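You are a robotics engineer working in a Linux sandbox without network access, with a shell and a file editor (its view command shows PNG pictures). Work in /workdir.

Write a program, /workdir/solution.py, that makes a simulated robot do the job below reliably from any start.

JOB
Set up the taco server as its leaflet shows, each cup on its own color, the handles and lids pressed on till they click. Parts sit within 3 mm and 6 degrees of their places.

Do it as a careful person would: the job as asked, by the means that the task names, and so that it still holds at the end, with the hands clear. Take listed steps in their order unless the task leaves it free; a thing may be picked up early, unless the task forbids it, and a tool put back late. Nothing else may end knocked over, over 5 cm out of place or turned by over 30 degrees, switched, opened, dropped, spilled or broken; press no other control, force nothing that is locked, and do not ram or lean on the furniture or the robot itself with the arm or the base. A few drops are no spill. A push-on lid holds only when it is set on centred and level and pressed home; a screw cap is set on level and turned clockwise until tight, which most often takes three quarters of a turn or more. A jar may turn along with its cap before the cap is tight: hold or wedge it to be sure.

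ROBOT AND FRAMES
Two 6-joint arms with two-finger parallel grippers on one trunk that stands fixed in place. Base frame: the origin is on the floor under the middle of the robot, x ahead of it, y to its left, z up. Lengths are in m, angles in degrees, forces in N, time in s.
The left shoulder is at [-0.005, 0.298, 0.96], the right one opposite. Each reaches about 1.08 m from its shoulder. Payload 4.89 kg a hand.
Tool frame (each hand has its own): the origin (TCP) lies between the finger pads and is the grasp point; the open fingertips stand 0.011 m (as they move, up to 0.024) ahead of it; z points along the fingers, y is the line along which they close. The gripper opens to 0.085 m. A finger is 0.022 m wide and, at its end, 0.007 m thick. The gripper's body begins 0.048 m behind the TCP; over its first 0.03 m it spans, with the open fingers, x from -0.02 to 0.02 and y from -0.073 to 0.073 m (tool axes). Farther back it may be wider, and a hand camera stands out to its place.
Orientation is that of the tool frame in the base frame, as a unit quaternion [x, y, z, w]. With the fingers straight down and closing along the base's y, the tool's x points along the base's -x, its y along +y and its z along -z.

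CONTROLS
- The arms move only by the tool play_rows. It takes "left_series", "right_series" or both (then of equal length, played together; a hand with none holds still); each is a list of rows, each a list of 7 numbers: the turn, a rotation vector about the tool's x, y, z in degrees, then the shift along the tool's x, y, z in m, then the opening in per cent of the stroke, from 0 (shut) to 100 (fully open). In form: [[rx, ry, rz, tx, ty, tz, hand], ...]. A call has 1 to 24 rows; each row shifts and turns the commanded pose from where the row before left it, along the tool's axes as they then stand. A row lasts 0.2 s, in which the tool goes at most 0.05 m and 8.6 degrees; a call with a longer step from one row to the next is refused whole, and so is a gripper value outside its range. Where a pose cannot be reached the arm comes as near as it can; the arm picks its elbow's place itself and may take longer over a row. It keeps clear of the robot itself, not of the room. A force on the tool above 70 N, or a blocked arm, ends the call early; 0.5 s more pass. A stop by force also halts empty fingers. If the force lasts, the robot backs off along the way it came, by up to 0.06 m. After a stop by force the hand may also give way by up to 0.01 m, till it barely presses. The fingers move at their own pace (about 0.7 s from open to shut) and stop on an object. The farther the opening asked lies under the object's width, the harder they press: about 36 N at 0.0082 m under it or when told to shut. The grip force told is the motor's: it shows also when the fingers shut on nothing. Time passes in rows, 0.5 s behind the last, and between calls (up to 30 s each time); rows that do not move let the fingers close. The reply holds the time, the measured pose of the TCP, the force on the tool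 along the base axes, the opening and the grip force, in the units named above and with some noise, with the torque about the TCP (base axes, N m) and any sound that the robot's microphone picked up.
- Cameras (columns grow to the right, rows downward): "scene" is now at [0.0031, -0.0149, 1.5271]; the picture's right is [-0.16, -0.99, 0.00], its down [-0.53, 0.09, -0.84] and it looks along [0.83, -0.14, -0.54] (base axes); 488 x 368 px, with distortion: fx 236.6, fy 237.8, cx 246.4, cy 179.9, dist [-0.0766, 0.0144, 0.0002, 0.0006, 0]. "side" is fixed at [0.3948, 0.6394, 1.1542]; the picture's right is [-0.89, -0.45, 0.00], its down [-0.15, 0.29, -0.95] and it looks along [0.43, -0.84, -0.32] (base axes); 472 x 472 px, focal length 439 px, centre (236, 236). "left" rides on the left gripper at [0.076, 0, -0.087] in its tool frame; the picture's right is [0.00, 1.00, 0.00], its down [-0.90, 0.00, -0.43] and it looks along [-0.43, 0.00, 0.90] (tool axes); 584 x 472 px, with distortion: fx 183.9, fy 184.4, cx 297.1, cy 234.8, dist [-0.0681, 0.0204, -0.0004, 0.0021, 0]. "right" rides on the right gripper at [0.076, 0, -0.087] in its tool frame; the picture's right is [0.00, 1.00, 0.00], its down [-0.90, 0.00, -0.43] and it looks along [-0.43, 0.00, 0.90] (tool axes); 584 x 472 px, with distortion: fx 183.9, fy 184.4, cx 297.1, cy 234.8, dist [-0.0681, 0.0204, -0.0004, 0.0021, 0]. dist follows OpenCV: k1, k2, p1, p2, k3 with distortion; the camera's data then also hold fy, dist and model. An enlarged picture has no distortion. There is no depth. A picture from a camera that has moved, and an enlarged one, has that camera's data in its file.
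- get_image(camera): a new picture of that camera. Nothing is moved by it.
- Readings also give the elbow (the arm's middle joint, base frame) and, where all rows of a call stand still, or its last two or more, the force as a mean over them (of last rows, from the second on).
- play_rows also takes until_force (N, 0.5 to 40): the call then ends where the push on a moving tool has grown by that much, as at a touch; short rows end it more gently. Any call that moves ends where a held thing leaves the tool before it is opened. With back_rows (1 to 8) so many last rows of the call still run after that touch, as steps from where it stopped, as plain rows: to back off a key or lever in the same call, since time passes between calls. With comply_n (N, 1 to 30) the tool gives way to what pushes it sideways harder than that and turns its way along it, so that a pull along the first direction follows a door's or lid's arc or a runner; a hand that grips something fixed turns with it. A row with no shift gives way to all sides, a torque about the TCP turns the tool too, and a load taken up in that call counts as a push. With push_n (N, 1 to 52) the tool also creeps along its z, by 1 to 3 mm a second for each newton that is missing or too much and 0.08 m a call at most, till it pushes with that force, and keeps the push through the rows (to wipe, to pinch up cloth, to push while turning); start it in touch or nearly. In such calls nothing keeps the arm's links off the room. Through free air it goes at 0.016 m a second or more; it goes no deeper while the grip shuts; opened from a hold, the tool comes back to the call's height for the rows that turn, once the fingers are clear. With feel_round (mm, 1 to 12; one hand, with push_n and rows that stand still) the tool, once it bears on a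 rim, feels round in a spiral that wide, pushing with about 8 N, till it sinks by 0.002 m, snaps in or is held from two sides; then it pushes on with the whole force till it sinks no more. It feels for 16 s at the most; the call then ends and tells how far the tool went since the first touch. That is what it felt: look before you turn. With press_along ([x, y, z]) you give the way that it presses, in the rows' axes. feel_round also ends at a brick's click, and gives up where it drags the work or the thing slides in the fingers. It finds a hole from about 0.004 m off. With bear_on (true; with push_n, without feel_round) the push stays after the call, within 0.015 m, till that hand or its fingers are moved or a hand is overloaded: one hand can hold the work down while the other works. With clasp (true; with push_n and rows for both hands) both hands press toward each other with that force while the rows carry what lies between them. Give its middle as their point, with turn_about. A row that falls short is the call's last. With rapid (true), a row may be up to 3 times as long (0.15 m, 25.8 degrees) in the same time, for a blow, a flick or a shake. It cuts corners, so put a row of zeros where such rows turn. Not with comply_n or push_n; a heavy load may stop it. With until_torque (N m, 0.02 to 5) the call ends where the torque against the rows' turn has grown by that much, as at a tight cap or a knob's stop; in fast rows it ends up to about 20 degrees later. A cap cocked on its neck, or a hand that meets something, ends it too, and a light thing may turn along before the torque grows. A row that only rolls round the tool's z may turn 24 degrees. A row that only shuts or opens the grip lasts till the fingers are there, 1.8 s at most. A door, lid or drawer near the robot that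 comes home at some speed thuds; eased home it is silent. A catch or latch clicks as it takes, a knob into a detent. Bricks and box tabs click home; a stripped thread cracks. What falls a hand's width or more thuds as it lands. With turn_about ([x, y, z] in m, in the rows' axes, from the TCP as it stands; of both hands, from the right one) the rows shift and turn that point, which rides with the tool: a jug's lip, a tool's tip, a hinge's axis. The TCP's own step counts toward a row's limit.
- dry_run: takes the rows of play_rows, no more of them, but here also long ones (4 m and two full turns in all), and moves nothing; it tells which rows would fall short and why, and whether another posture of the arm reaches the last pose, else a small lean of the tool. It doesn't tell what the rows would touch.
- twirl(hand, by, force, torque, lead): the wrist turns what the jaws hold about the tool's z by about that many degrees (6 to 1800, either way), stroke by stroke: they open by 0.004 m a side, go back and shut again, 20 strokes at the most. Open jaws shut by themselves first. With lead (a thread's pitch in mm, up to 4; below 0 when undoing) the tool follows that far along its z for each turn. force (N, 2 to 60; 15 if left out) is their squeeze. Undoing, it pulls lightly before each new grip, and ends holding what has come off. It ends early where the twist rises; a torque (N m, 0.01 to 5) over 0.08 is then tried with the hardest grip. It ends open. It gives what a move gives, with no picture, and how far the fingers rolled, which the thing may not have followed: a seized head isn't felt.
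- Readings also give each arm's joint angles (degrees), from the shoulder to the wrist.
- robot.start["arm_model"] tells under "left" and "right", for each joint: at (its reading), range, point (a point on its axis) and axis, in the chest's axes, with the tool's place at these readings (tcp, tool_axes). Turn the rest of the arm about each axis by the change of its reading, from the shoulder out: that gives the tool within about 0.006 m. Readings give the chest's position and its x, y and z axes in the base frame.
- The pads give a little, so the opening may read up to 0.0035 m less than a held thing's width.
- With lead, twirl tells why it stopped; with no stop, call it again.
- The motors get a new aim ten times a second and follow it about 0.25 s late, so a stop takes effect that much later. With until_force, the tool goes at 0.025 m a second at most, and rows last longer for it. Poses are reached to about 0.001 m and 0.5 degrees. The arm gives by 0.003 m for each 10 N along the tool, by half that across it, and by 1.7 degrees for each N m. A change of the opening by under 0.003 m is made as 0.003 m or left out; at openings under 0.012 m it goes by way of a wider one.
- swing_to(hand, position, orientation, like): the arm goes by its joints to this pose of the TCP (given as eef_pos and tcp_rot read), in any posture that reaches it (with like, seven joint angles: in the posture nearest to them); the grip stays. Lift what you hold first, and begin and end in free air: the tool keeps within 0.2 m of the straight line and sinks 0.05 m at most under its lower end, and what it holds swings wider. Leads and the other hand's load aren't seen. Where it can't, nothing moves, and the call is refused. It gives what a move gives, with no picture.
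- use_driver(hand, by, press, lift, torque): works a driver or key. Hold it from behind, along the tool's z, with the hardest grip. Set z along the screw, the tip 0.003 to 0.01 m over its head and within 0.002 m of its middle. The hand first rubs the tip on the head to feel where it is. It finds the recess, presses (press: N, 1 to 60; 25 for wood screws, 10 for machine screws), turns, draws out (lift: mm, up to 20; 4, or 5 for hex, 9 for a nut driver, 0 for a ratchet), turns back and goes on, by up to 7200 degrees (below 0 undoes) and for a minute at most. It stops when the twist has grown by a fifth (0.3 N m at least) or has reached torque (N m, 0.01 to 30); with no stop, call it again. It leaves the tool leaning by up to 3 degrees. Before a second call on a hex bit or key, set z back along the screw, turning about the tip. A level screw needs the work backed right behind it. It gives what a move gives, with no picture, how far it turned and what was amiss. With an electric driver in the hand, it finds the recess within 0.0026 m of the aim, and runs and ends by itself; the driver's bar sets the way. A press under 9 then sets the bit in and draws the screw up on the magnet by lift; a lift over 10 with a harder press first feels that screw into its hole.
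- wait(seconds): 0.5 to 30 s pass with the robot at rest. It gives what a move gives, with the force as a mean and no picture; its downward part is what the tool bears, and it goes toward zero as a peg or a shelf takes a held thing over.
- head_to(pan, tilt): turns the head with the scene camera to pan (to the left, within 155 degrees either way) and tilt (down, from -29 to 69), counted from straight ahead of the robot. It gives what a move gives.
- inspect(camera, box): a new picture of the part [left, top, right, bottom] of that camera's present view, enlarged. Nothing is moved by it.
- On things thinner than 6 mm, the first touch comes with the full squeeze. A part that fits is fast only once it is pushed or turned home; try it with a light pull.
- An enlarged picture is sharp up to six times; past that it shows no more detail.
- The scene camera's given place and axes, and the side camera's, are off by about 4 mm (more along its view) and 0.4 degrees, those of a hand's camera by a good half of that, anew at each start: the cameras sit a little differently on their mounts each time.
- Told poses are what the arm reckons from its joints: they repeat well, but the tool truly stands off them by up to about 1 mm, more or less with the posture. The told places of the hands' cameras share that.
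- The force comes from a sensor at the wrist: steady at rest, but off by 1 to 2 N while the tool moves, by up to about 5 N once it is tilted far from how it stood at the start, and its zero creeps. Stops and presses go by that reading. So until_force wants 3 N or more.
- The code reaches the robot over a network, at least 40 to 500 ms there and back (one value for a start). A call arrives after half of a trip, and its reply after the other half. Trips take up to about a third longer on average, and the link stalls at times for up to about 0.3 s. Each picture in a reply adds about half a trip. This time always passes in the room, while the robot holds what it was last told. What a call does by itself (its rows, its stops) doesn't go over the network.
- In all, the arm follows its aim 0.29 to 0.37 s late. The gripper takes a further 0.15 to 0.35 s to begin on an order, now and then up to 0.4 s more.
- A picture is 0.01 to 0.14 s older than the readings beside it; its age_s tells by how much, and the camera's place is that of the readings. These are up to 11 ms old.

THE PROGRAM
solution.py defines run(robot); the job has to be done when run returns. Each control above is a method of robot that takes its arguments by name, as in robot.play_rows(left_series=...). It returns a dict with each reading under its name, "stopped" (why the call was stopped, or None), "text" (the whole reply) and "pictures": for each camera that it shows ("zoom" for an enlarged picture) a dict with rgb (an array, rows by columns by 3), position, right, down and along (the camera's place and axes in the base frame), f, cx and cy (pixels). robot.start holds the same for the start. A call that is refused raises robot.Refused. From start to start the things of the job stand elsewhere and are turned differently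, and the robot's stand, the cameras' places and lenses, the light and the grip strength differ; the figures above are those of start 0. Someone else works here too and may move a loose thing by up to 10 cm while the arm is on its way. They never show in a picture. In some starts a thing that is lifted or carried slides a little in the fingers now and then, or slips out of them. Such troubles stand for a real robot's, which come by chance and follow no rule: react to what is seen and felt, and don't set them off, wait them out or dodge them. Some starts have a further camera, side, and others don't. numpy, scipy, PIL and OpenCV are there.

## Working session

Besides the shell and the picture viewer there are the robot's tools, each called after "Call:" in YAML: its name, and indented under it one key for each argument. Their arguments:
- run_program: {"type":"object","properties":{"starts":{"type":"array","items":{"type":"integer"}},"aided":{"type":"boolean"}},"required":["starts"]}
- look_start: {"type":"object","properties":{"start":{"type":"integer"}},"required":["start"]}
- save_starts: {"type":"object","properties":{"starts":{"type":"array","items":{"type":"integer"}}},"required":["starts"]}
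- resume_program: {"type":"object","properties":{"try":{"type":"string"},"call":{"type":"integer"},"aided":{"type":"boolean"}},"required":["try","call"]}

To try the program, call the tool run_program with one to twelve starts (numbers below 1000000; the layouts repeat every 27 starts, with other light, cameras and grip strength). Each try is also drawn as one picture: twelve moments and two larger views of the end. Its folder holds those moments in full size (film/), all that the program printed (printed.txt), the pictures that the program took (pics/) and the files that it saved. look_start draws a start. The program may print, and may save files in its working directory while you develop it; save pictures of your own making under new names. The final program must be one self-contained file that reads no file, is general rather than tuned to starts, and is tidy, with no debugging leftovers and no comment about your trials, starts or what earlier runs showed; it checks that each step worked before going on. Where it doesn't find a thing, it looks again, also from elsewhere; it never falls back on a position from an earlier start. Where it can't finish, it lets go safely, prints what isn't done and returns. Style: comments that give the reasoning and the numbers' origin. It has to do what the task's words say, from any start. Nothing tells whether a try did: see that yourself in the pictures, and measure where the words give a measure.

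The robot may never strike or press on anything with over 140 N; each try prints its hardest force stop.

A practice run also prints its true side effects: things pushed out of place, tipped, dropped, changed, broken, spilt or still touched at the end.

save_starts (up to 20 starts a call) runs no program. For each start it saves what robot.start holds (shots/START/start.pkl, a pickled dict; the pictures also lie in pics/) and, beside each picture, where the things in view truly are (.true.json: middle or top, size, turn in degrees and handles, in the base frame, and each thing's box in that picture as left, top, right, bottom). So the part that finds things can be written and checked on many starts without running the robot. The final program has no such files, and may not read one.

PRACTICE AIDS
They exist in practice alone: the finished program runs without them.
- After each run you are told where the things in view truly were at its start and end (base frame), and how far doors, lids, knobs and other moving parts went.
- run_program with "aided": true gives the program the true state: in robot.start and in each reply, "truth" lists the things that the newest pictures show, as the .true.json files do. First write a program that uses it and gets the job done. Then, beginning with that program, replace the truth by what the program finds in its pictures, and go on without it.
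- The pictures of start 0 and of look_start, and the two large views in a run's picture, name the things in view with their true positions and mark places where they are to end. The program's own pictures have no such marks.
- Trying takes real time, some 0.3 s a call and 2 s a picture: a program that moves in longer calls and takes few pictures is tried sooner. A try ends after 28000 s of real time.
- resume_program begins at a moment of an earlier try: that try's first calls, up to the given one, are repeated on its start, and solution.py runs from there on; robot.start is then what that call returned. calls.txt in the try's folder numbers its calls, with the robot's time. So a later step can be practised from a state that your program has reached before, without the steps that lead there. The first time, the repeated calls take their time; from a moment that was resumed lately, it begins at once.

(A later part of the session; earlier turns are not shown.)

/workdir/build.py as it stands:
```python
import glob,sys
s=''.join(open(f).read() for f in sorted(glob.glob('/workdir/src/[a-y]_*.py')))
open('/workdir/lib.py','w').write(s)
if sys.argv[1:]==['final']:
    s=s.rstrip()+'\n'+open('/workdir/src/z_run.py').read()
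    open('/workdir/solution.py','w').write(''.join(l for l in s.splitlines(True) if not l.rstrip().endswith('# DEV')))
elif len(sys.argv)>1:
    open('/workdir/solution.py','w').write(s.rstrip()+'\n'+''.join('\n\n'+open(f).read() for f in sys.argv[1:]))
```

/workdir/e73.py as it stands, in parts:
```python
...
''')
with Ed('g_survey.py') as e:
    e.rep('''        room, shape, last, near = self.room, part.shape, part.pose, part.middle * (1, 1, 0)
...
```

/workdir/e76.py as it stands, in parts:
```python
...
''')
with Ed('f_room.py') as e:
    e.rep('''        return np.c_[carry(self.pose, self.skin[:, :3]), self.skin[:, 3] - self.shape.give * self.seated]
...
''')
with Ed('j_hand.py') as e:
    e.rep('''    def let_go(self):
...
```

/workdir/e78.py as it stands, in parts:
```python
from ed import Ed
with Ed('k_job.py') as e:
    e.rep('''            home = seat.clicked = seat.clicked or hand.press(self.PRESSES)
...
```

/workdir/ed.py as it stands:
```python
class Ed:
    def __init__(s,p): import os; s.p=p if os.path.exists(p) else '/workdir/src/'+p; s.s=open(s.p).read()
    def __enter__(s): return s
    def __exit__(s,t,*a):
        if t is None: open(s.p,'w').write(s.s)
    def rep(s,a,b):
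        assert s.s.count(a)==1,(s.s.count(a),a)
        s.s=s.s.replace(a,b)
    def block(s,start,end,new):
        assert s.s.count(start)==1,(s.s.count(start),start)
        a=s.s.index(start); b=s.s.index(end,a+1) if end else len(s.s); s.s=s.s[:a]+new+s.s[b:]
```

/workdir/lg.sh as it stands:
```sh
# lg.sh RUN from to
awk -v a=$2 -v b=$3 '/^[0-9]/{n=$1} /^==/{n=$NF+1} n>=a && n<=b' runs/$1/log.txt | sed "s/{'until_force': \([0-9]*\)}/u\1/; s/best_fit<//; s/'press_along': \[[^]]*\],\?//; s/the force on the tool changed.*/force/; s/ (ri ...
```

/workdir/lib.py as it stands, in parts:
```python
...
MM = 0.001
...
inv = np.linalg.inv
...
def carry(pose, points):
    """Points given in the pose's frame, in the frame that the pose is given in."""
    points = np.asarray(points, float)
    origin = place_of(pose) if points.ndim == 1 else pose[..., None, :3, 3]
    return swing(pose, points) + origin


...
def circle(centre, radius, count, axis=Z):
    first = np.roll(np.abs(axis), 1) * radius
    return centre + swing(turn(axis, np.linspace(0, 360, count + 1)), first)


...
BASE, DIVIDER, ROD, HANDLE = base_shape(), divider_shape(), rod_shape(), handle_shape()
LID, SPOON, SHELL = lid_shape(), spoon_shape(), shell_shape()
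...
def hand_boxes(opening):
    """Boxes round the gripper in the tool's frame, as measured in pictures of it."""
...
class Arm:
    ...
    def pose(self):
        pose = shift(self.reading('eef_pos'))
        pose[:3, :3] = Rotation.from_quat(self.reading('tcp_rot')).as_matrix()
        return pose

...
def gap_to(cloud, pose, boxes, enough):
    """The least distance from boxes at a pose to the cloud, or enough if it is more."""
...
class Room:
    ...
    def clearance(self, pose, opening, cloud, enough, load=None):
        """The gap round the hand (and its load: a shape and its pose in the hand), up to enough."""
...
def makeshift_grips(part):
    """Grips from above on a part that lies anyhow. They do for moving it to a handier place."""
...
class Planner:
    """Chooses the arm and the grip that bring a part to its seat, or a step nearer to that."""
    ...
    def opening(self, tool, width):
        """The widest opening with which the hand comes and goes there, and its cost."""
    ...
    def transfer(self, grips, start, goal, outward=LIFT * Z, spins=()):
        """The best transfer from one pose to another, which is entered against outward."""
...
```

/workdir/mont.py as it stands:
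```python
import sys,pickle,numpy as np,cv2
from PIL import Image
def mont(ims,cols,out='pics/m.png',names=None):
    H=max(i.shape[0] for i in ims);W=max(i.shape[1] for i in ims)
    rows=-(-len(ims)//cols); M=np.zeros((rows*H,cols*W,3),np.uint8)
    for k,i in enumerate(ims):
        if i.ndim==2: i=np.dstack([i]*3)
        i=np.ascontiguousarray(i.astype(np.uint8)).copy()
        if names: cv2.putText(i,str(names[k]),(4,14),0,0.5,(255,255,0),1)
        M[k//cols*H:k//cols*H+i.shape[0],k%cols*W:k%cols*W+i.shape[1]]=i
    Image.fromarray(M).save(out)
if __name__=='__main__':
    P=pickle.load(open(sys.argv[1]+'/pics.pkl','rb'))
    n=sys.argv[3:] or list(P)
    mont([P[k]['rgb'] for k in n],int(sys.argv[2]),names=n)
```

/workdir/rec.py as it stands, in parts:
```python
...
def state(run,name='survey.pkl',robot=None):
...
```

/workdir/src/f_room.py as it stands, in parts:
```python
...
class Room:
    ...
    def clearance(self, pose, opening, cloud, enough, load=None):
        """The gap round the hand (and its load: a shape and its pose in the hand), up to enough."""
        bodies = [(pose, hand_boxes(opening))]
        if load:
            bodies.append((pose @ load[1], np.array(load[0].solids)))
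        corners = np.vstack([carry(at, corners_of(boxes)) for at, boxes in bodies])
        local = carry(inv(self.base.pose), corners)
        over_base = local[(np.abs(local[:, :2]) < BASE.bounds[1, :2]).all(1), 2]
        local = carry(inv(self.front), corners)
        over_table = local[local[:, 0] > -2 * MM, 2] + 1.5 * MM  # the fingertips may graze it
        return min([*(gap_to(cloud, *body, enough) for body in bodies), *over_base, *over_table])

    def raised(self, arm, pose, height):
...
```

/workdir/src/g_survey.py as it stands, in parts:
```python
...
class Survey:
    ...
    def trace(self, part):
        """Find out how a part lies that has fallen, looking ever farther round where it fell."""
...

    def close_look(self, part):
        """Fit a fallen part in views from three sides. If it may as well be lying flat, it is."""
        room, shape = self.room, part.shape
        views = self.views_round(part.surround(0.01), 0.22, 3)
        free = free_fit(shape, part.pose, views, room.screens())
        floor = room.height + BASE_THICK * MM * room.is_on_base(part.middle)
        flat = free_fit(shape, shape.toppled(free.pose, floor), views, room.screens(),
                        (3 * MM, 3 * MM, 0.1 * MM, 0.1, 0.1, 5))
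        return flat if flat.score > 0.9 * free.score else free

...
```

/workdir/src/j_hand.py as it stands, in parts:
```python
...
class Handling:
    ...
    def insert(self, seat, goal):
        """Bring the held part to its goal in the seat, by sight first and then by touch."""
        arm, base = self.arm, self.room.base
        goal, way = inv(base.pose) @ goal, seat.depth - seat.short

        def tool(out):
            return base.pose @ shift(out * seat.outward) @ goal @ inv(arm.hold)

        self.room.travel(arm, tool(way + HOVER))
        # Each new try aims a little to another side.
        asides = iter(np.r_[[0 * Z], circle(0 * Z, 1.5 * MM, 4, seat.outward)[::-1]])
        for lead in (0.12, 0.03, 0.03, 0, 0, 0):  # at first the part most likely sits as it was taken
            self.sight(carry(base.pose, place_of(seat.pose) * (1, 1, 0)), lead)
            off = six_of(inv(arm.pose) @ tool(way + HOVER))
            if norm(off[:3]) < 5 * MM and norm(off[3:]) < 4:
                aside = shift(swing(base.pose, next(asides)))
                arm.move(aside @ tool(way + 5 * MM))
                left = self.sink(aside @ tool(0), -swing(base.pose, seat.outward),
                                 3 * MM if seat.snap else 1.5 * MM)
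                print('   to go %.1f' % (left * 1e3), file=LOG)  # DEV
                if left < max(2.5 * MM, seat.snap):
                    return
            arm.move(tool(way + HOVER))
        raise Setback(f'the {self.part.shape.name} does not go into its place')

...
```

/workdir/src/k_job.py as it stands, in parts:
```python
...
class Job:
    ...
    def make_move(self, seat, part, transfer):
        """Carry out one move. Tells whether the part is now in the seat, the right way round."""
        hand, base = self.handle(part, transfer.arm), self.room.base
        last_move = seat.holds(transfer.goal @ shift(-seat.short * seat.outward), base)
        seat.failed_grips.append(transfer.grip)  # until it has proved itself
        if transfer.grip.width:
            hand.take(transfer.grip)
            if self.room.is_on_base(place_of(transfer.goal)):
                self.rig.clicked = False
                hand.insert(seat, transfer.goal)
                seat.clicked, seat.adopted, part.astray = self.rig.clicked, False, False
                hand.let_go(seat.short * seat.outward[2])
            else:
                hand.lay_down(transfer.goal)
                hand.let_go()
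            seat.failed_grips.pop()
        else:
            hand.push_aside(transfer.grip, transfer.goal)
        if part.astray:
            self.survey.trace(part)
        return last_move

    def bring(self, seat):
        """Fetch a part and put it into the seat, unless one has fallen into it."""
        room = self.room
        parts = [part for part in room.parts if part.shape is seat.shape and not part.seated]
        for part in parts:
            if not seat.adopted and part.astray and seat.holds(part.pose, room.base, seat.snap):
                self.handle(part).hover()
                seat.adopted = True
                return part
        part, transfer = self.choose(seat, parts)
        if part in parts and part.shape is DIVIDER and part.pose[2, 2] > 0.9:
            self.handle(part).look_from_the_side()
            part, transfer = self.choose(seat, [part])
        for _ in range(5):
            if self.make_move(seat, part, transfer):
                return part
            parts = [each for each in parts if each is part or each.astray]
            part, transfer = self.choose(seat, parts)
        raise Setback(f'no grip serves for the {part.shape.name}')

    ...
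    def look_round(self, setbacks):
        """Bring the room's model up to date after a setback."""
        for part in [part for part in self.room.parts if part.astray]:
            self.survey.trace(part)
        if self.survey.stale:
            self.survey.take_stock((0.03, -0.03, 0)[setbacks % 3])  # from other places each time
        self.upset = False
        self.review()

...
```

Call:
run_program:
  starts: [84,87,88,89]
  aided: true

```text
start 84: the program ran to its end; ended at 1309 s after 679 calls; force stops 0; side effects: none; picture: runs/040_start84/film.png
truly, at the start (base frame, m): taco server base middle [0.737, -0.317, 0.75], turned -94.0 degrees; rack divider middle [0.72, -0.006, 0.77], turned -90.0 degrees; rack divider middle [0.72, -0.042, 0.77], turned -90.0 degrees; rack divider middle [0.72, -0.078, 0.77], turned -90.0 degrees; rack divider middle [0.72, -0.114, 0.77], turned -90.0 degrees; taco shell middle [0.748, 0.064, 0.767], turned 89.0 degrees; taco shell middle [0.922, -0.033, 0.775], turned -97.0 degrees; taco shell middle [0.916, -0.086, 0.775], turned -97.0 degrees; tie rod middle [0.916, -0.332, 0.766], turned 174.0 degrees; guacamole cup middle [0.67, -0.714, 0.759], turned 102.0 degrees; dip spoon middle [0.95, -0.396, 0.79], turned -96.0 degrees; salsa cup middle [0.954, -0.533, 0.759], turned -174.0 degrees; dip spoon middle [0.946, -0.43, 0.79], turned -96.0 degrees; sour cream cup middle [0.792, -0.646, 0.759], turned -7.0 degrees; dip spoon middle [0.942, -0.465, 0.79], turned -96.0 degrees; carrying handle middle [0.968, -0.222, 0.771], turned -6.0 degrees
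truly, at the end (base frame, m): taco server base middle [0.737, -0.316, 0.75], turned -94.0 degrees; rack divider middle [0.736, -0.336, 0.776], turned -94.0 degrees; rack divider middle [0.739, -0.293, 0.776], turned -94.0 degrees; rack divider middle [0.742, -0.248, 0.776], turned -94.0 degrees; rack divider middle [0.745, -0.205, 0.776], turned -94.0 degrees; taco shell middle [0.741, -0.27, 0.787], turned 86.0 degrees; taco shell middle [0.744, -0.226, 0.787], turned -94.0 degrees; taco shell middle [0.738, -0.313, 0.787], turned -94.0 degrees; tie rod middle [0.809, -0.279, 0.785], turned -4.0 degrees; guacamole cup middle [0.797, -0.397, 0.77], turned 158.0 degrees; dip spoon middle [0.666, -0.431, 0.791], turned -94.0 degrees; salsa cup middle [0.733, -0.392, 0.77], turned -156.0 degrees; dip spoon middle [0.73, -0.436, 0.791], turned -94.0 degrees; sour cream cup middle [0.669, -0.388, 0.77], turned 3.0 degrees; dip spoon middle [0.793, -0.44, 0.791], turned -94.0 degrees; carrying handle middle [0.728, -0.464, 0.774], turned -94.0 degrees
154 tie rod does not go into its place. | 185 tie rod needs another grip. | 243 DROP handle. | 444 DROP lid. | 679 ALL DONE |

start 87: the program ran to its end; ended at 1247 s after 644 calls; force stops 0; side effects: none; picture: runs/040_start87/film.png
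truly, at the start (base frame, m): taco server base middle [0.741, -0.327, 0.75], turned -94.0 degrees; rack divider middle [0.667, -0.001, 0.77], turned -83.0 degrees; rack divider middle [0.671, -0.036, 0.77], turned -83.0 degrees; rack divider middle [0.675, -0.072, 0.77], turned -83.0 degrees; rack divider middle [0.68, -0.108, 0.77], turned -83.0 degrees; taco shell middle [0.839, 0.002, 0.775], turned -60.0 degrees; taco shell middle [0.931, 0.082, 0.767], turned -89.0 degrees; taco shell middle [0.893, -0.091, 0.775], turned -60.0 degrees; tie rod middle [0.888, -0.332, 0.766], turned -179.0 degrees; guacamole cup middle [0.645, -0.589, 0.759], turned -171.0 degrees; dip spoon middle [0.929, -0.392, 0.79], turned -89.0 degrees; salsa cup middle [0.986, -0.553, 0.759], turned -151.0 degrees; dip spoon middle [0.929, -0.427, 0.79], turned -89.0 degrees; sour cream cup middle [0.747, -0.558, 0.759], turned 82.0 degrees; dip spoon middle [0.93, -0.462, 0.79], turned -89.0 degrees; carrying handle middle [0.926, -0.217, 0.771], turned 1.0 degrees
truly, at the end (base frame, m): taco server base middle [0.74, -0.327, 0.75], turned -94.0 degrees; rack divider middle [0.739, -0.347, 0.776], turned -94.0 degrees; rack divider middle [0.742, -0.303, 0.776], turned -94.0 degrees; rack divider middle [0.746, -0.259, 0.776], turned -94.0 degrees; rack divider middle [0.748, -0.215, 0.776], turned -94.0 degrees; taco shell middle [0.743, -0.281, 0.787], turned -94.0 degrees; taco shell middle [0.748, -0.237, 0.787], turned -94.0 degrees; taco shell middle [0.74, -0.325, 0.787], turned -94.0 degrees; tie rod middle [0.812, -0.29, 0.785], turned -4.0 degrees; guacamole cup middle [0.799, -0.407, 0.77], turned -118.0 degrees; dip spoon middle [0.668, -0.442, 0.791], turned -94.0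 degrees; salsa cup middle [0.735, -0.403, 0.77], turned -150.0 degrees; dip spoon middle [0.731, -0.446, 0.791], turned -94.0 degrees; sour cream cup middle [0.671, -0.398, 0.77], turned 94.0 degrees; dip spoon middle [0.796, -0.452, 0.791], turned -94.0 degrees; carrying handle middle [0.751, -0.179, 0.774], turned -94.0 degrees
109 DROP divider. | 248 DROP handle. | 328 DROP red cup. | 536 DROP shell. | 644 ALL DONE |

start 88: the program ran to its end; ended at 1718 s after 793 calls; force stops 0; side effects: none; picture: runs/040_start88/film.png
truly, at the start (base frame, m): taco server base middle [0.765, -0.33, 0.75], turned -90.0 degrees; rack divider middle [0.704, -0.013, 0.77], turned -87.0 degrees; rack divider middle [0.706, -0.049, 0.77], turned -87.0 degrees; rack divider middle [0.709, -0.085, 0.77], turned -87.0 degrees; rack divider middle [0.711, -0.121, 0.77], turned -87.0 degrees; taco shell middle [0.72, 0.057, 0.767], turned -100.0 degrees; taco shell middle [0.882, -0.064, 0.775], turned -93.0 degrees; taco shell middle [0.879, -0.118, 0.775], turned -93.0 degrees; tie rod middle [0.922, -0.388, 0.766], turned -173.0 degrees; guacamole cup middle [0.673, -0.688, 0.759], turned -71.0 degrees; dip spoon middle [0.969, -0.442, 0.79], turned -83.0 degrees; salsa cup middle [0.816, -0.601, 0.759], turned -42.0 degrees; dip spoon middle [0.974, -0.477, 0.79], turned -83.0 degrees; sour cream cup middle [0.819, -0.728, 0.759], turned 79.0 degrees; dip spoon middle [0.978, -0.512, 0.79], turned -83.0 degrees; carrying handle middle [1.062, -0.111, 0.747], turned 92.0 degrees
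truly, at the end (base frame, m): taco server base middle [0.76, -0.329, 0.75], turned -90.0 degrees; rack divider middle [0.76, -0.305, 0.776], turned -89.0 degrees; rack divider middle [0.761, -0.349, 0.776], turned -90.0 degrees; rack divider middle [0.76, -0.261, 0.776], turned -89.0 degrees; rack divider middle [0.759, -0.217, 0.776], turned -90.0 degrees; taco shell middle [0.76, -0.327, 0.787], turned -90.0 degrees; taco shell middle [0.759, -0.239, 0.787], turned -90.0 degrees; taco shell middle [0.76, -0.284, 0.787], turned -90.0 degrees; tie rod middle [0.829, -0.287, 0.785], turned -179.0 degrees; guacamole cup middle [0.825, -0.405, 0.77], turned -11.0 degrees; dip spoon middle [0.825, -0.449, 0.791], turned -89.0 degrees; salsa cup middle [0.76, -0.405, 0.77], turned -28.0 degrees; dip spoon middle [0.761, -0.45, 0.791], turned -89.0 degrees; sour cream cup middle [0.697, -0.406, 0.77], turned 116.0 degrees; dip spoon middle [0.697, -0.45, 0.791], turned -98.0 degrees; carrying handle middle [0.761, -0.477, 0.774], turned -90.0 degrees
53 divider did not come along. | 105 DROP divider. | 139 no divider is in sight and in reach. | 188 divider needs another grip. | 322 held thing left tool. | 482 DROP red cup. | 596 DROP spoon. | 793 ALL DONE |

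start 89: the program ran to its end; ended at 2244 s after 1145 calls; force stops 0; side effects: none; picture: runs/040_start89/film.png
truly, at the start (base frame, m): taco server base middle [0.728, -0.337, 0.75], turned -95.0 degrees; rack divider middle [0.685, 0.024, 0.77], turned -91.0 degrees; rack divider middle [0.684, -0.012, 0.77], turned -91.0 degrees; rack divider middle [0.683, -0.048, 0.77], turned -91.0 degrees; rack divider middle [0.683, -0.084, 0.77], turned -91.0 degrees; taco shell middle [0.908, 0.079, 0.767], turned -81.0 degrees; taco shell middle [0.879, -0.047, 0.775], turned -85.0 degrees; taco shell middle [0.884, -0.101, 0.775], turned -85.0 degrees; tie rod middle [0.911, -0.354, 0.766], turned 172.0 degrees; guacamole cup middle [0.824, -0.58, 0.759], turned 142.0 degrees; dip spoon middle [0.942, -0.419, 0.79], turned -99.0 degrees; salsa cup middle [0.982, -0.597, 0.759], turned 178.0 degrees; dip spoon middle [0.937, -0.454, 0.79], turned -99.0 degrees; sour cream cup middle [0.668, -0.674, 0.759], turned -163.0 degrees; dip spoon middle [0.932, -0.489, 0.79], turned -99.0 degrees; carrying handle middle [0.926, -0.159, 0.765], turned -91.0 degrees
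truly, at the end (base frame, m): taco server base middle [0.727, -0.338, 0.75], turned -95.0 degrees; rack divider middle [0.726, -0.357, 0.776], turned -95.0 degrees; rack divider middle [0.729, -0.314, 0.776], turned -94.0 degrees; rack divider middle [0.733, -0.27, 0.776], turned -95.0 degrees; rack divider middle [0.736, -0.226, 0.776], turned -95.0 degrees; taco shell middle [0.728, -0.335, 0.787], turned 85.0 degrees; taco shell middle [0.734, -0.247, 0.787], turned -95.0 degrees; taco shell middle [0.732, -0.29, 0.787], turned -95.0 degrees; tie rod middle [0.799, -0.302, 0.785], turned 176.0 degrees; guacamole cup middle [0.786, -0.418, 0.77], turned 84.0 degrees; dip spoon middle [0.654, -0.453, 0.791], turned -95.0 degrees; salsa cup middle [0.722, -0.413, 0.77], turned -175.0 degrees; dip spoon middle [0.718, -0.457, 0.791], turned -95.0 degrees; sour cream cup middle [0.658, -0.408, 0.77], turned -149.0 degrees; dip spoon middle [0.782, -0.462, 0.791], turned -95.0 degrees; carrying handle middle [0.739, -0.19, 0.774], turned -94.0 degrees
73 DROP divider. | 220 DROP tie rod. | 321 DROP white cup. | 371 DROP green cup. | 493 DROP lid. | 576 spoon does not sit right. | 620 DROP spoon. | 675 spoon needs another grip. | 752 DROP shell. | 870 DROP shell. | 1052 shell is not where it was. | 1145 ALL DONE |
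```

```bash
cd /workdir && bash lg.sh 040_start84 122 154 115 | grep -v "fit base"; echo; bash lg.sh 040_start89 560 576 115 | grep -v "fit base"; echo; bash lg.sh 040_start88 596 700 115 | grep "^>>\|^==\|^!!\|spoon"| grep -v "free_fit<find\|misfit spoon .-\?0. -\?0. -\?0.\] .0" | head -48
```

```text
122 r 5 .0 [.9091, -.3728, .812] F [-1.1, .2, .1] w .0059 31.5 
123 r 10 .0 [.7976, -.4801, .8067] F [-.9, -.6, .0] w .0059 31.5 
 fit tie rod sight .60 [23, 39] [.1 0. .2 0. .2 0. ]
 fit tie rod sight .65 [23, 39] [ .1 -.1 .7 -0. 0. 0. ]
126 r 2 .0 [.798, -.4727, .8066] F [-1.4, -.5, .6] w .0059 31.7 
127 r 24 .0 {'until_force': 3.5} [.803, -.4028, .8054] F [-1.4, -1.1, .8] w .0059 31.4 
128 r 14 .0 {'until_force': 3.5} [.8052, -.3753, .805] F [-1.0, -2.4, .0] w .0059 31.5 stopped in row 12: force
 to go 11.2
129 r 7 .0 [.7972, -.4796, .8062] F [-.9, -.8, .4] w .0059 31.2 
 fit tie rod sight .57 [21, 39] [-.2 .4 .3 0. .4 0. ]
 fit tie rod sight .63 [22, 39] [-.2 .4 .1 0. .9 .1]
132 r 2 .0 [.7996, -.4728, .806] F [-1.2, -1.9, .3] w .0059 31.2 
133 r 24 .0 {'until_force': 3.5} [.8, -.4631, .8058] F [-1.1, -1.4, .3] w .0059 31.3 stopped in row 6: force
 to go 99.3
134 r 2 .0 [.7977, -.48, .8068] F [-.6, -.6, .4] w .0059 3.8 
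 fit tie rod sight .60 [21, 38] [-.1 -.1 .1 -0. .2 0. ]
 fit tie rod sight .62 [21, 39] [-.3 -.2 .2 -0. .4 .1]
137 r 2 .0 [.7981, -.4723, .8044] F [-1.2, -1.0, -.1] w .0059 31.3 
138 r 24 .0 {'until_force': 3.5} [.7992, -.4627, .804] F [-.9, -2.0, -.2] w .0059 31.2 stopped in row 6: force
 to go 99.8
139 r 2 .0 [.7977, -.4787, .8058] F [-.5, -.5, -.4] w .0059 31.4 
 fit tie rod sight .64 [21, 37] [-.1 -0. .1 0. .2 0. ]
 fit tie rod sight .66 [21, 37] [-0. -.1 -.1 -0. .5 .1]
142 r 2 .0 [.7977, -.4718, .8055] F [-.8, -.6, .0] w .0059 31.4 
143 r 24 .0 {'until_force': 3.5} [.798, -.4623, .8051] F [-1.3, -2.4, .6] w .0059 3.9 stopped in row 6: force
 to go 99.8
144 r 2 .0 [.7979, -.4784, .8065] F [-.9, -.8, .2] w .0059 31.3 
 fit tie rod sight .63 [21, 36] [.1 .2 .1 0. .2 0. ]
 fit tie rod sight .66 [22, 36] [ .2 .2 -.2 0. .5 .1]
147 r 2 .0 [.7993, -.4713, .8072] F [-.9, -1.1, .5] w .0059 31.1 
148 r 24 .0 {'until_force': 3.5} [.7999, -.4621, .8069] F [-1.3, -2.3, .7] w .0059 31.2 stopped in row 6: force
 to go 99.9
149 r 2 .0 [.7978, -.4773, .8058] F [-1.2, -.5, .0] w .0059 31.3 
 fit tie rod sight .61 [21, 36] [-.1 -.1 .1 -0. .2 0. ]
 fit tie rod sight .67 [21, 36] [-.1 -.1 -.3 -0. .6 .1]
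152 r 2 .0 [.8003, -.4706, .8056] F [-.5, -1.2, .8] w .0059 3.6 
153 r 24 .0 {'until_force': 3.5} [.8015, -.4618, .8057] F [-1.2, -2.2, -.2] w .0059 32.0 stopped in row 5: force
 to go 99.8
154 r 2 .0 [.7985, -.4775, .8056] F [-1.5, -.6, .1] w .0059 31.2 
!! Trying again: the tie rod does not go into its place.

560 r 1 .0 [.9362, -.4545, .8362] F [.0, .2, .3] w .004 28.4 
561 r 5 .0 [.9363, -.4542, .8614] F [.4, .3, -.1] w .004 28.4 
562 r 14 .0 [.718, -.4575, .8655] F [.2, .1, .2] w .004 28.1 
 fit spoon sight .93 [22, 29] [-.5 .3 0. 0. .2 -0. ]
 fit spoon sight .94 [22, 29] [-.7 .3 .3 0. .3 -0. ]
565 r 2 .0 [.717, -.4571, .8581] F [.3, -.2, .4] w .004 28.6 
566 r 8 .0 u6 [.7174, -.4572, .8379] F [.4, .0, .6] w .004 28.5 
 to go -.3
567 r 1 19.2 [.7175, -.4572, .8379] F [.2, .2, .6] w .016 .1 
568 r 7 19.2 [.7171, -.4575, .8876] F [.3, .1, .3] w .016 .1 
 fit spoon is_home .29 [42, 48] [ 1.3 -1.2 .1 -.3 -0. -0. ]
 fit spoon is_home .84 [35, 48] [ .5 .4 -.3 3.9 1.9 .2]
 misfit spoon [ 1.9 -2.7 -.8] 4.5
571 r 18 .0 [.7118, -.4596, .8695] F [.4, .1, .5] w .0 25.8 
572 r 8 .0 u6 [.7122, -.46, .8611] F [.0, .0, 2.0] w .0 25.9 stopped in row 6: force
573 r 8 .0 {'push_n': 15, } [.7131, -.4606, .8605] F [-.6, -.2, 14.9] w .0 21.7 [-.48, -.04, 13.13]
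574 r 5 .0 [.7126, -.4601, .9232] F [.1, .5, .0] w .0 25.6 
 fit spoon is_home .80 [24, 48] [ .2 .4 .1 -.1 .2 -0. ]
 fit spoon is_home .84 [24, 48] [-.6 -.2 -.1 -.6 .8 -0. ]
 misfit spoon [ 2.2 -2.3 -.7] 4.6
!! Trying again: the spoon does not sit right.

!! Trying again: DROP spoon.
 fit spoon free_fit<close_look .91 [50, 44, 54, 50] [ 0. .2 .2 0. -0. 1.7]
 fit spoon free_fit<close_look .71 [54, 55, 55, 55] [ .1 -1. -.1 -2.8 -.2 -2.3]
 fit spoon free_fit<close_look .10 [35, 31, 33, 26] [-2.1 0. .6 0. 2.9 -0. ]
 fit spoon free_fit<close_look .14 [36, 33, 36, 30] [ 3.2 -0. 1.6 0. -4. -0. ]
== spoon 620
 misfit spoon [ 47.4 15.1 -29.3] 16.9
>> spoon tilt 112 at [ .712 -.497 .761] table(r w8 t36>28 c148) 15s
 misfit spoon [15.7 22.8 -47.7] 9.0
 fit spoon look .96 [53] [ .5 -.3 0. -0. -0. 0. ]
 fit spoon look .94 [53] [ .6 -.6 0. -.2 -0. 0. ]
 fit spoon free_fit<close_look .90 [54, 51, 55, 49] [ .1 -.5 0. -.3 -.1 -.5]
 fit spoon free_fit<close_look .77 [55, 54, 55, 55] [-.2 -.7 .1 -3.1 .2 .1]
 fit spoon free_fit<close_look .86 [54, 53, 55, 52] [ .2 0. -.1 0. -.3 -0. ]
 fit spoon free_fit<close_look .61 [55, 54, 55, 55] [-0. -0. -.2 -0. -.1 0. ]
>> spoon tilt 90 at [ .72 -.6 .743] seat(r w8 t58>32 c187) 0s
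 fit spoon look .95 [55] [-.3 0. -.2 0. .1 -0. ]
 fit spoon look .96 [55] [-.4 .3 -.3 .3 .2 -.9]
 fit spoon sight .76 [15, 49] [-.6 -0. -.1 -0. 0. -0. ]
 fit spoon sight .77 [15, 49] [-.7 -.5 -.6 -1. 0. -0. ]
 fit spoon is_home .75 [30, 48] [-0. -.5 -.1 0. -.1 -0. ]
 fit spoon is_home .77 [30, 48] [-0. -.9 -.2 -.1 -.1 -.8]
 misfit spoon [ .2 -.1 -.8] .3
== spoon 664
>> spoon tilt 0 at [ .974 -.478 .788] seat(r w4 t15>15 c27) 0s
 fit spoon look .83 [38] [-0. -.1 0. .1 -0. -0. ]
 fit spoon look .86 [40] [-.1 .3 0. .4 -0. -.3]
 fit spoon sight .81 [35, 38] [ .2 .5 0. .1 -.1 0. ]
 fit spoon sight .82 [35, 38] [ .3 .5 .5 .1 -.1 0. ]
 fit spoon is_home .75 [43, 46] [ .1 .1 -.1 .4 .1 -0. ]
 fit spoon is_home .82 [43, 45] [-.1 .5 -.3 .8 .4 -.3]
 misfit spoon [ .4 -.5 -.6] .4
== spoon 679
>> spoon tilt 0 at [ .969 -.443 .788] seat(r w4 t15>15 c22) 0s
 fit spoon look .79 [43] [-0. -.4 0. .1 -0. -0. ]
 fit spoon look .85 [43] [-0. -.1 0. .4 -.1 -.3]
 fit spoon sight .81 [35, 38] [-.3 .1 0. 0. .1 0. ]
 fit spoon sight .81 [35, 38] [-.4 .1 .6 0. -.1 0. ]
 fit spoon is_home .66 [43, 48] [ .4 .2 -0. .4 .1 -0. ]
 fit spoon is_home .71 [43, 48] [ .2 .6 -.2 .8 .4 -.2]
 misfit spoon [ .4 -.3 -.5] .3
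 fit spoon is_home .72 [34, 48] [ 0. 0. -.1 -.1 0. -.1]
 fit spoon is_home .75 [34, 48] [-.1 -.2 -.3 -.2 .1 -1.1]
 misfit spoon [ .2 -.1 -.9] .3
 fit spoon is_home .72 [42, 46] [-0. .2 -0. 0. 0. 0. ]
 fit spoon is_home .73 [42, 45] [-.2 .3 -.2 .1 .3 0. ]
 misfit spoon [ .4 -.3 -.7] .4
 fit spoon is_home .61 [48, 48] [-.1 -.1 -0. 0. 0. -0. ]
```

```bash
cd /workdir && for f in runs/0[34]*/log.txt; do awk '/^== /{k=$2} k=="tie" && /to go/{printf "%d,", $3} END{printf " "}' $f; done; echo; for k in divider handle lid spoon shell; do echo -n "$k: "; for f in runs/0[34]*/log.txt; do awk -v K=$k '/^== /{k=$2} k==K && /feel_round/{a++} k==K && /to go/{n++; if($3>2.5&&K!="handle"&&K!="lid"||$3>8) b++} END{print n+0,a+0,b+0}' $f; done | awk '{n+=$1;a+=$2;b+=$3} END{print n,"sinks",a,"felt",b,"failed"}'; done; sed -n '/^def divider_shape/,/return shape/p' src/b_shapes.py
```

```text
  -2, -2, 0, -1, -2, 0, -1, 0, 0, 0, 0, 0, 100,100,100,10,-1, 0,  0, 0, 0, 0, -1, 99,100,99,10,0, -1, 0, -1, 100,100,99,1, 100,100,100,99,-1, 0, 100,0, 0, 0, 0, 11,99,99,99,99,99,-2, 0, -1, -2, 
divider: 148 sinks 42 felt 3 failed
handle: 60 sinks 19 felt 1 failed
lid: 81 sinks 0 felt 0 failed
spoon: 82 sinks 1 felt 0 failed
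shell: 79 sinks 0 felt 0 failed
def divider_shape():
    """The origin lies where the plate stands on the base; the hole is at +y."""
    shape = Shape('divider')
    shape.block((-3, -78, 0), (3, 78, 42), (4, 20, 8))
    shape.slab((-3, -78, 0), (3, 78, 42))
    shape.slab((-3, -55, -10), (3, 55, 0))
    for side in (1, -1):
        shape.ring((3 * side, ROD_Y, ROD_Z), 3.8, 10, side * X, hole=True)
        shape.polygon([(2.7 * side, y, z) for y, z in ((55, 0), (55, -9.6), (-55, -9.6), (-55, 0))],
                      (2, 10, 2), faces=(side * X, side * X))
    shape.patch('wood', [(0, y, 40) for y in (0, 72, -72, 25, -25, 50, -50)])
    shape.patch('wood', [(0, y, 6) for y in (0, 70, -70)])
    shape.twins.append(turn(Z, 180))
    shape.rest(14)  # in its stand
    for degrees in (90, -90):
        shape.rest(3, Y, degrees, fallen=True)
    return shape
```

```bash
cd /workdir && cat > e79.py <<'EOF'
from ed import Ed
with Ed('j_hand.py') as e:
    e.rep('''        # Each new try aims a little to another side.
        asides = iter(np.r_[[0 * Z], circle(0 * Z, 1.5 * MM, 4, seat.outward)[::-1]])''','''        # Each new try aims to another side, by about the play of the parts in their holes.
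        asides = iter(np.r_[[0 * Z], circle(0 * Z, 1.1 * MM, 5, seat.outward)[1:]])''')
with Ed('k_job.py') as e:
    e.rep('''        seat.failed_grips.append(transfer.grip)''','''        if part.shape is SPOON:  # it may roll unseen on its round stem: only a grip on its bowl sets it square
            last_move &= transfer.grip.width < 6 * MM
        seat.failed_grips.append(transfer.grip)''')
EOF
python3 e79.py; python3 build.py; bash lg.sh 040_start88 45 215 115 | grep "^>>\|^==\|^!!\|close_look" | awk '/close_look/{printf "%s ",$4; next} {print}' 
```

```text
== divider 45
>> divider tilt 1 at [ .705 -.013 .769] seat(r w6 t1>0 c0) 0s
>> divider tilt 1 at [ .705 -.013 .768] seat(r w6 t1>0 c0) 0s
!! Trying again: the divider did not come along.
.70 .68 .08 .09 == divider 77
>> divider tilt 0 at [ .704 -.013 .769] seat(r w6 t8>8 c17) 0s
>> divider tilt 0 at [ .704 -.013 .769] seat(r w6 t8>8 c17) 0s
== divider 95
>> divider tilt 0 at [ .707 -.049 .769] seat(r w6 t0>0 c0) 0s
>> divider tilt 0 at [ .706 -.048 .769] seat(r w6 t0>0 c0) 0s
!! Trying again: DROP divider.
.88 .76 .30 .31 == divider 129
>> divider tilt 0 at [ .764 -.35 .774] table(r w6 t15>15 c53) 332s
!! Trying again: no divider is in sight and in reach.
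.77 .67 .73 .63 == divider 186
>> divider tilt 90 at [ .764 -.329 .762] edge(r w52 t0>0 c143) 11s
!! Trying again: the divider needs another grip.
.75 .64 .69 .61 == divider 209
>> divider tilt 90 at [ .764 -.329 .762] edge(r w52 t0>0 c166) 12s
```

```bash
cd /workdir && cat > t77.py <<'EOF'
from rec import *
job=state('040_start88','job139.pkl'); room=job.room
part=[p for p in room.parts if p.shape is DIVIDER and abs(p.pose[2,2])<.5][0]; seat=job.steps[0][1]; arm=job.rig.arms[0]
z=carry(inv(room.base.pose)@part.pose,DIVIDER.body)[:,2]; print(z.min()*1e3,z.max()*1e3,part.middle)
pl=Planner(room,part,seat); G=list(makeshift_grips(part)); ok=[g for g in G if pl.opening(part.pose@g.pose,g.width)[0]]
print(len(G),len(ok),[round(g.cost) for g in ok][:20])
for g in sorted(G,key=lambda g:g.cost)[:40:2]:
    t=part.pose@g.pose; print(round(g.cost),'%.1f'%(1e3*room.clearance(t,g.width,pl.cloud,.02)),'%.1f'%(1e3*gap_to(pl.cloud,t,hand_boxes(g.width),.02)),end=' | ')
EOF
python3 t77.py
```

```text
-2.63350304287668 28.894191908485524 [ 0.76 -0.32  0.77]
3156 110 [228, 228, 238, 238, 228, 228, 230, 230, 222, 222, 230, 230, 220, 220, 222, 222, 212, 212, 222, 222]
107 -26.2 -1.8 | 107 -24.4 -1.8 | 108 -22.7 -1.8 | 108 -20.9 -1.8 | 109 -19.2 -1.8 | 110 -17.4 -1.8 | 111 -15.7 -1.8 | 112 -13.9 -1.8 | 114 -12.2 -1.8 | 115 -25.1 -1.8 | 115 -26.1 -1.8 | 115 -26.3 -1.8 | 115 -24.9 -1.8 | 115 -23.4 -1.8 | 115 -24.4 -1.8 | 115 -24.5 -1.8 | 115 -23.3 -1.8 | 116 -21.8 -1.8 | 116 -22.6 -1.8 | 116 -22.8 -1.8 | 
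```

```bash
cd /workdir && cat > e80.py <<'EOF'
from ed import Ed
with Ed('k_job.py') as e:
    e.rep('''        if part.astray:
            self.survey.trace(part)
        return last_move''','''        return last_move''')
    e.rep('''                return part
            parts = [each''','''                return part
            self.survey.trace_all()
            parts = [each''')
    e.rep('''        for part in [part for part in self.room.parts if part.astray]:
            self.survey.trace(part)
''','''        self.survey.trace_all()
''')
with Ed('g_survey.py') as e:
    e.rep('''    def close_look(self''','''    def trace_all(self):
        for part in [part for part in self.room.parts if part.astray]:
            self.trace(part)

    def close_look(self''')
with Ed('f_room.py') as e:
    e.rep('''        over_table = local[local[:, 0] > -2 * MM, 2] + 1.5 * MM  # the fingertips may graze it
        return min([*(gap_to(cloud, *body, enough) for body in bodies), *over_base, *over_table])''',
'''        over_table = local[local[:, 0] > -2 * MM, 2]
        heights = np.r_[over_base, over_table] + 1.5 * MM  # the fingertips may graze these tops
        return min([*(gap_to(cloud, *body, enough) for body in bodies), *heights])''')
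EOF
python3 e80.py; sed -n '/^def base_shape/,/return shape/p' src/b_shapes.py | grep -n "solid\|slab"; python3 build.py dev_log.py dev_inject.py dev_job.py
```

```text
5:    shape.slab(low, high)
```

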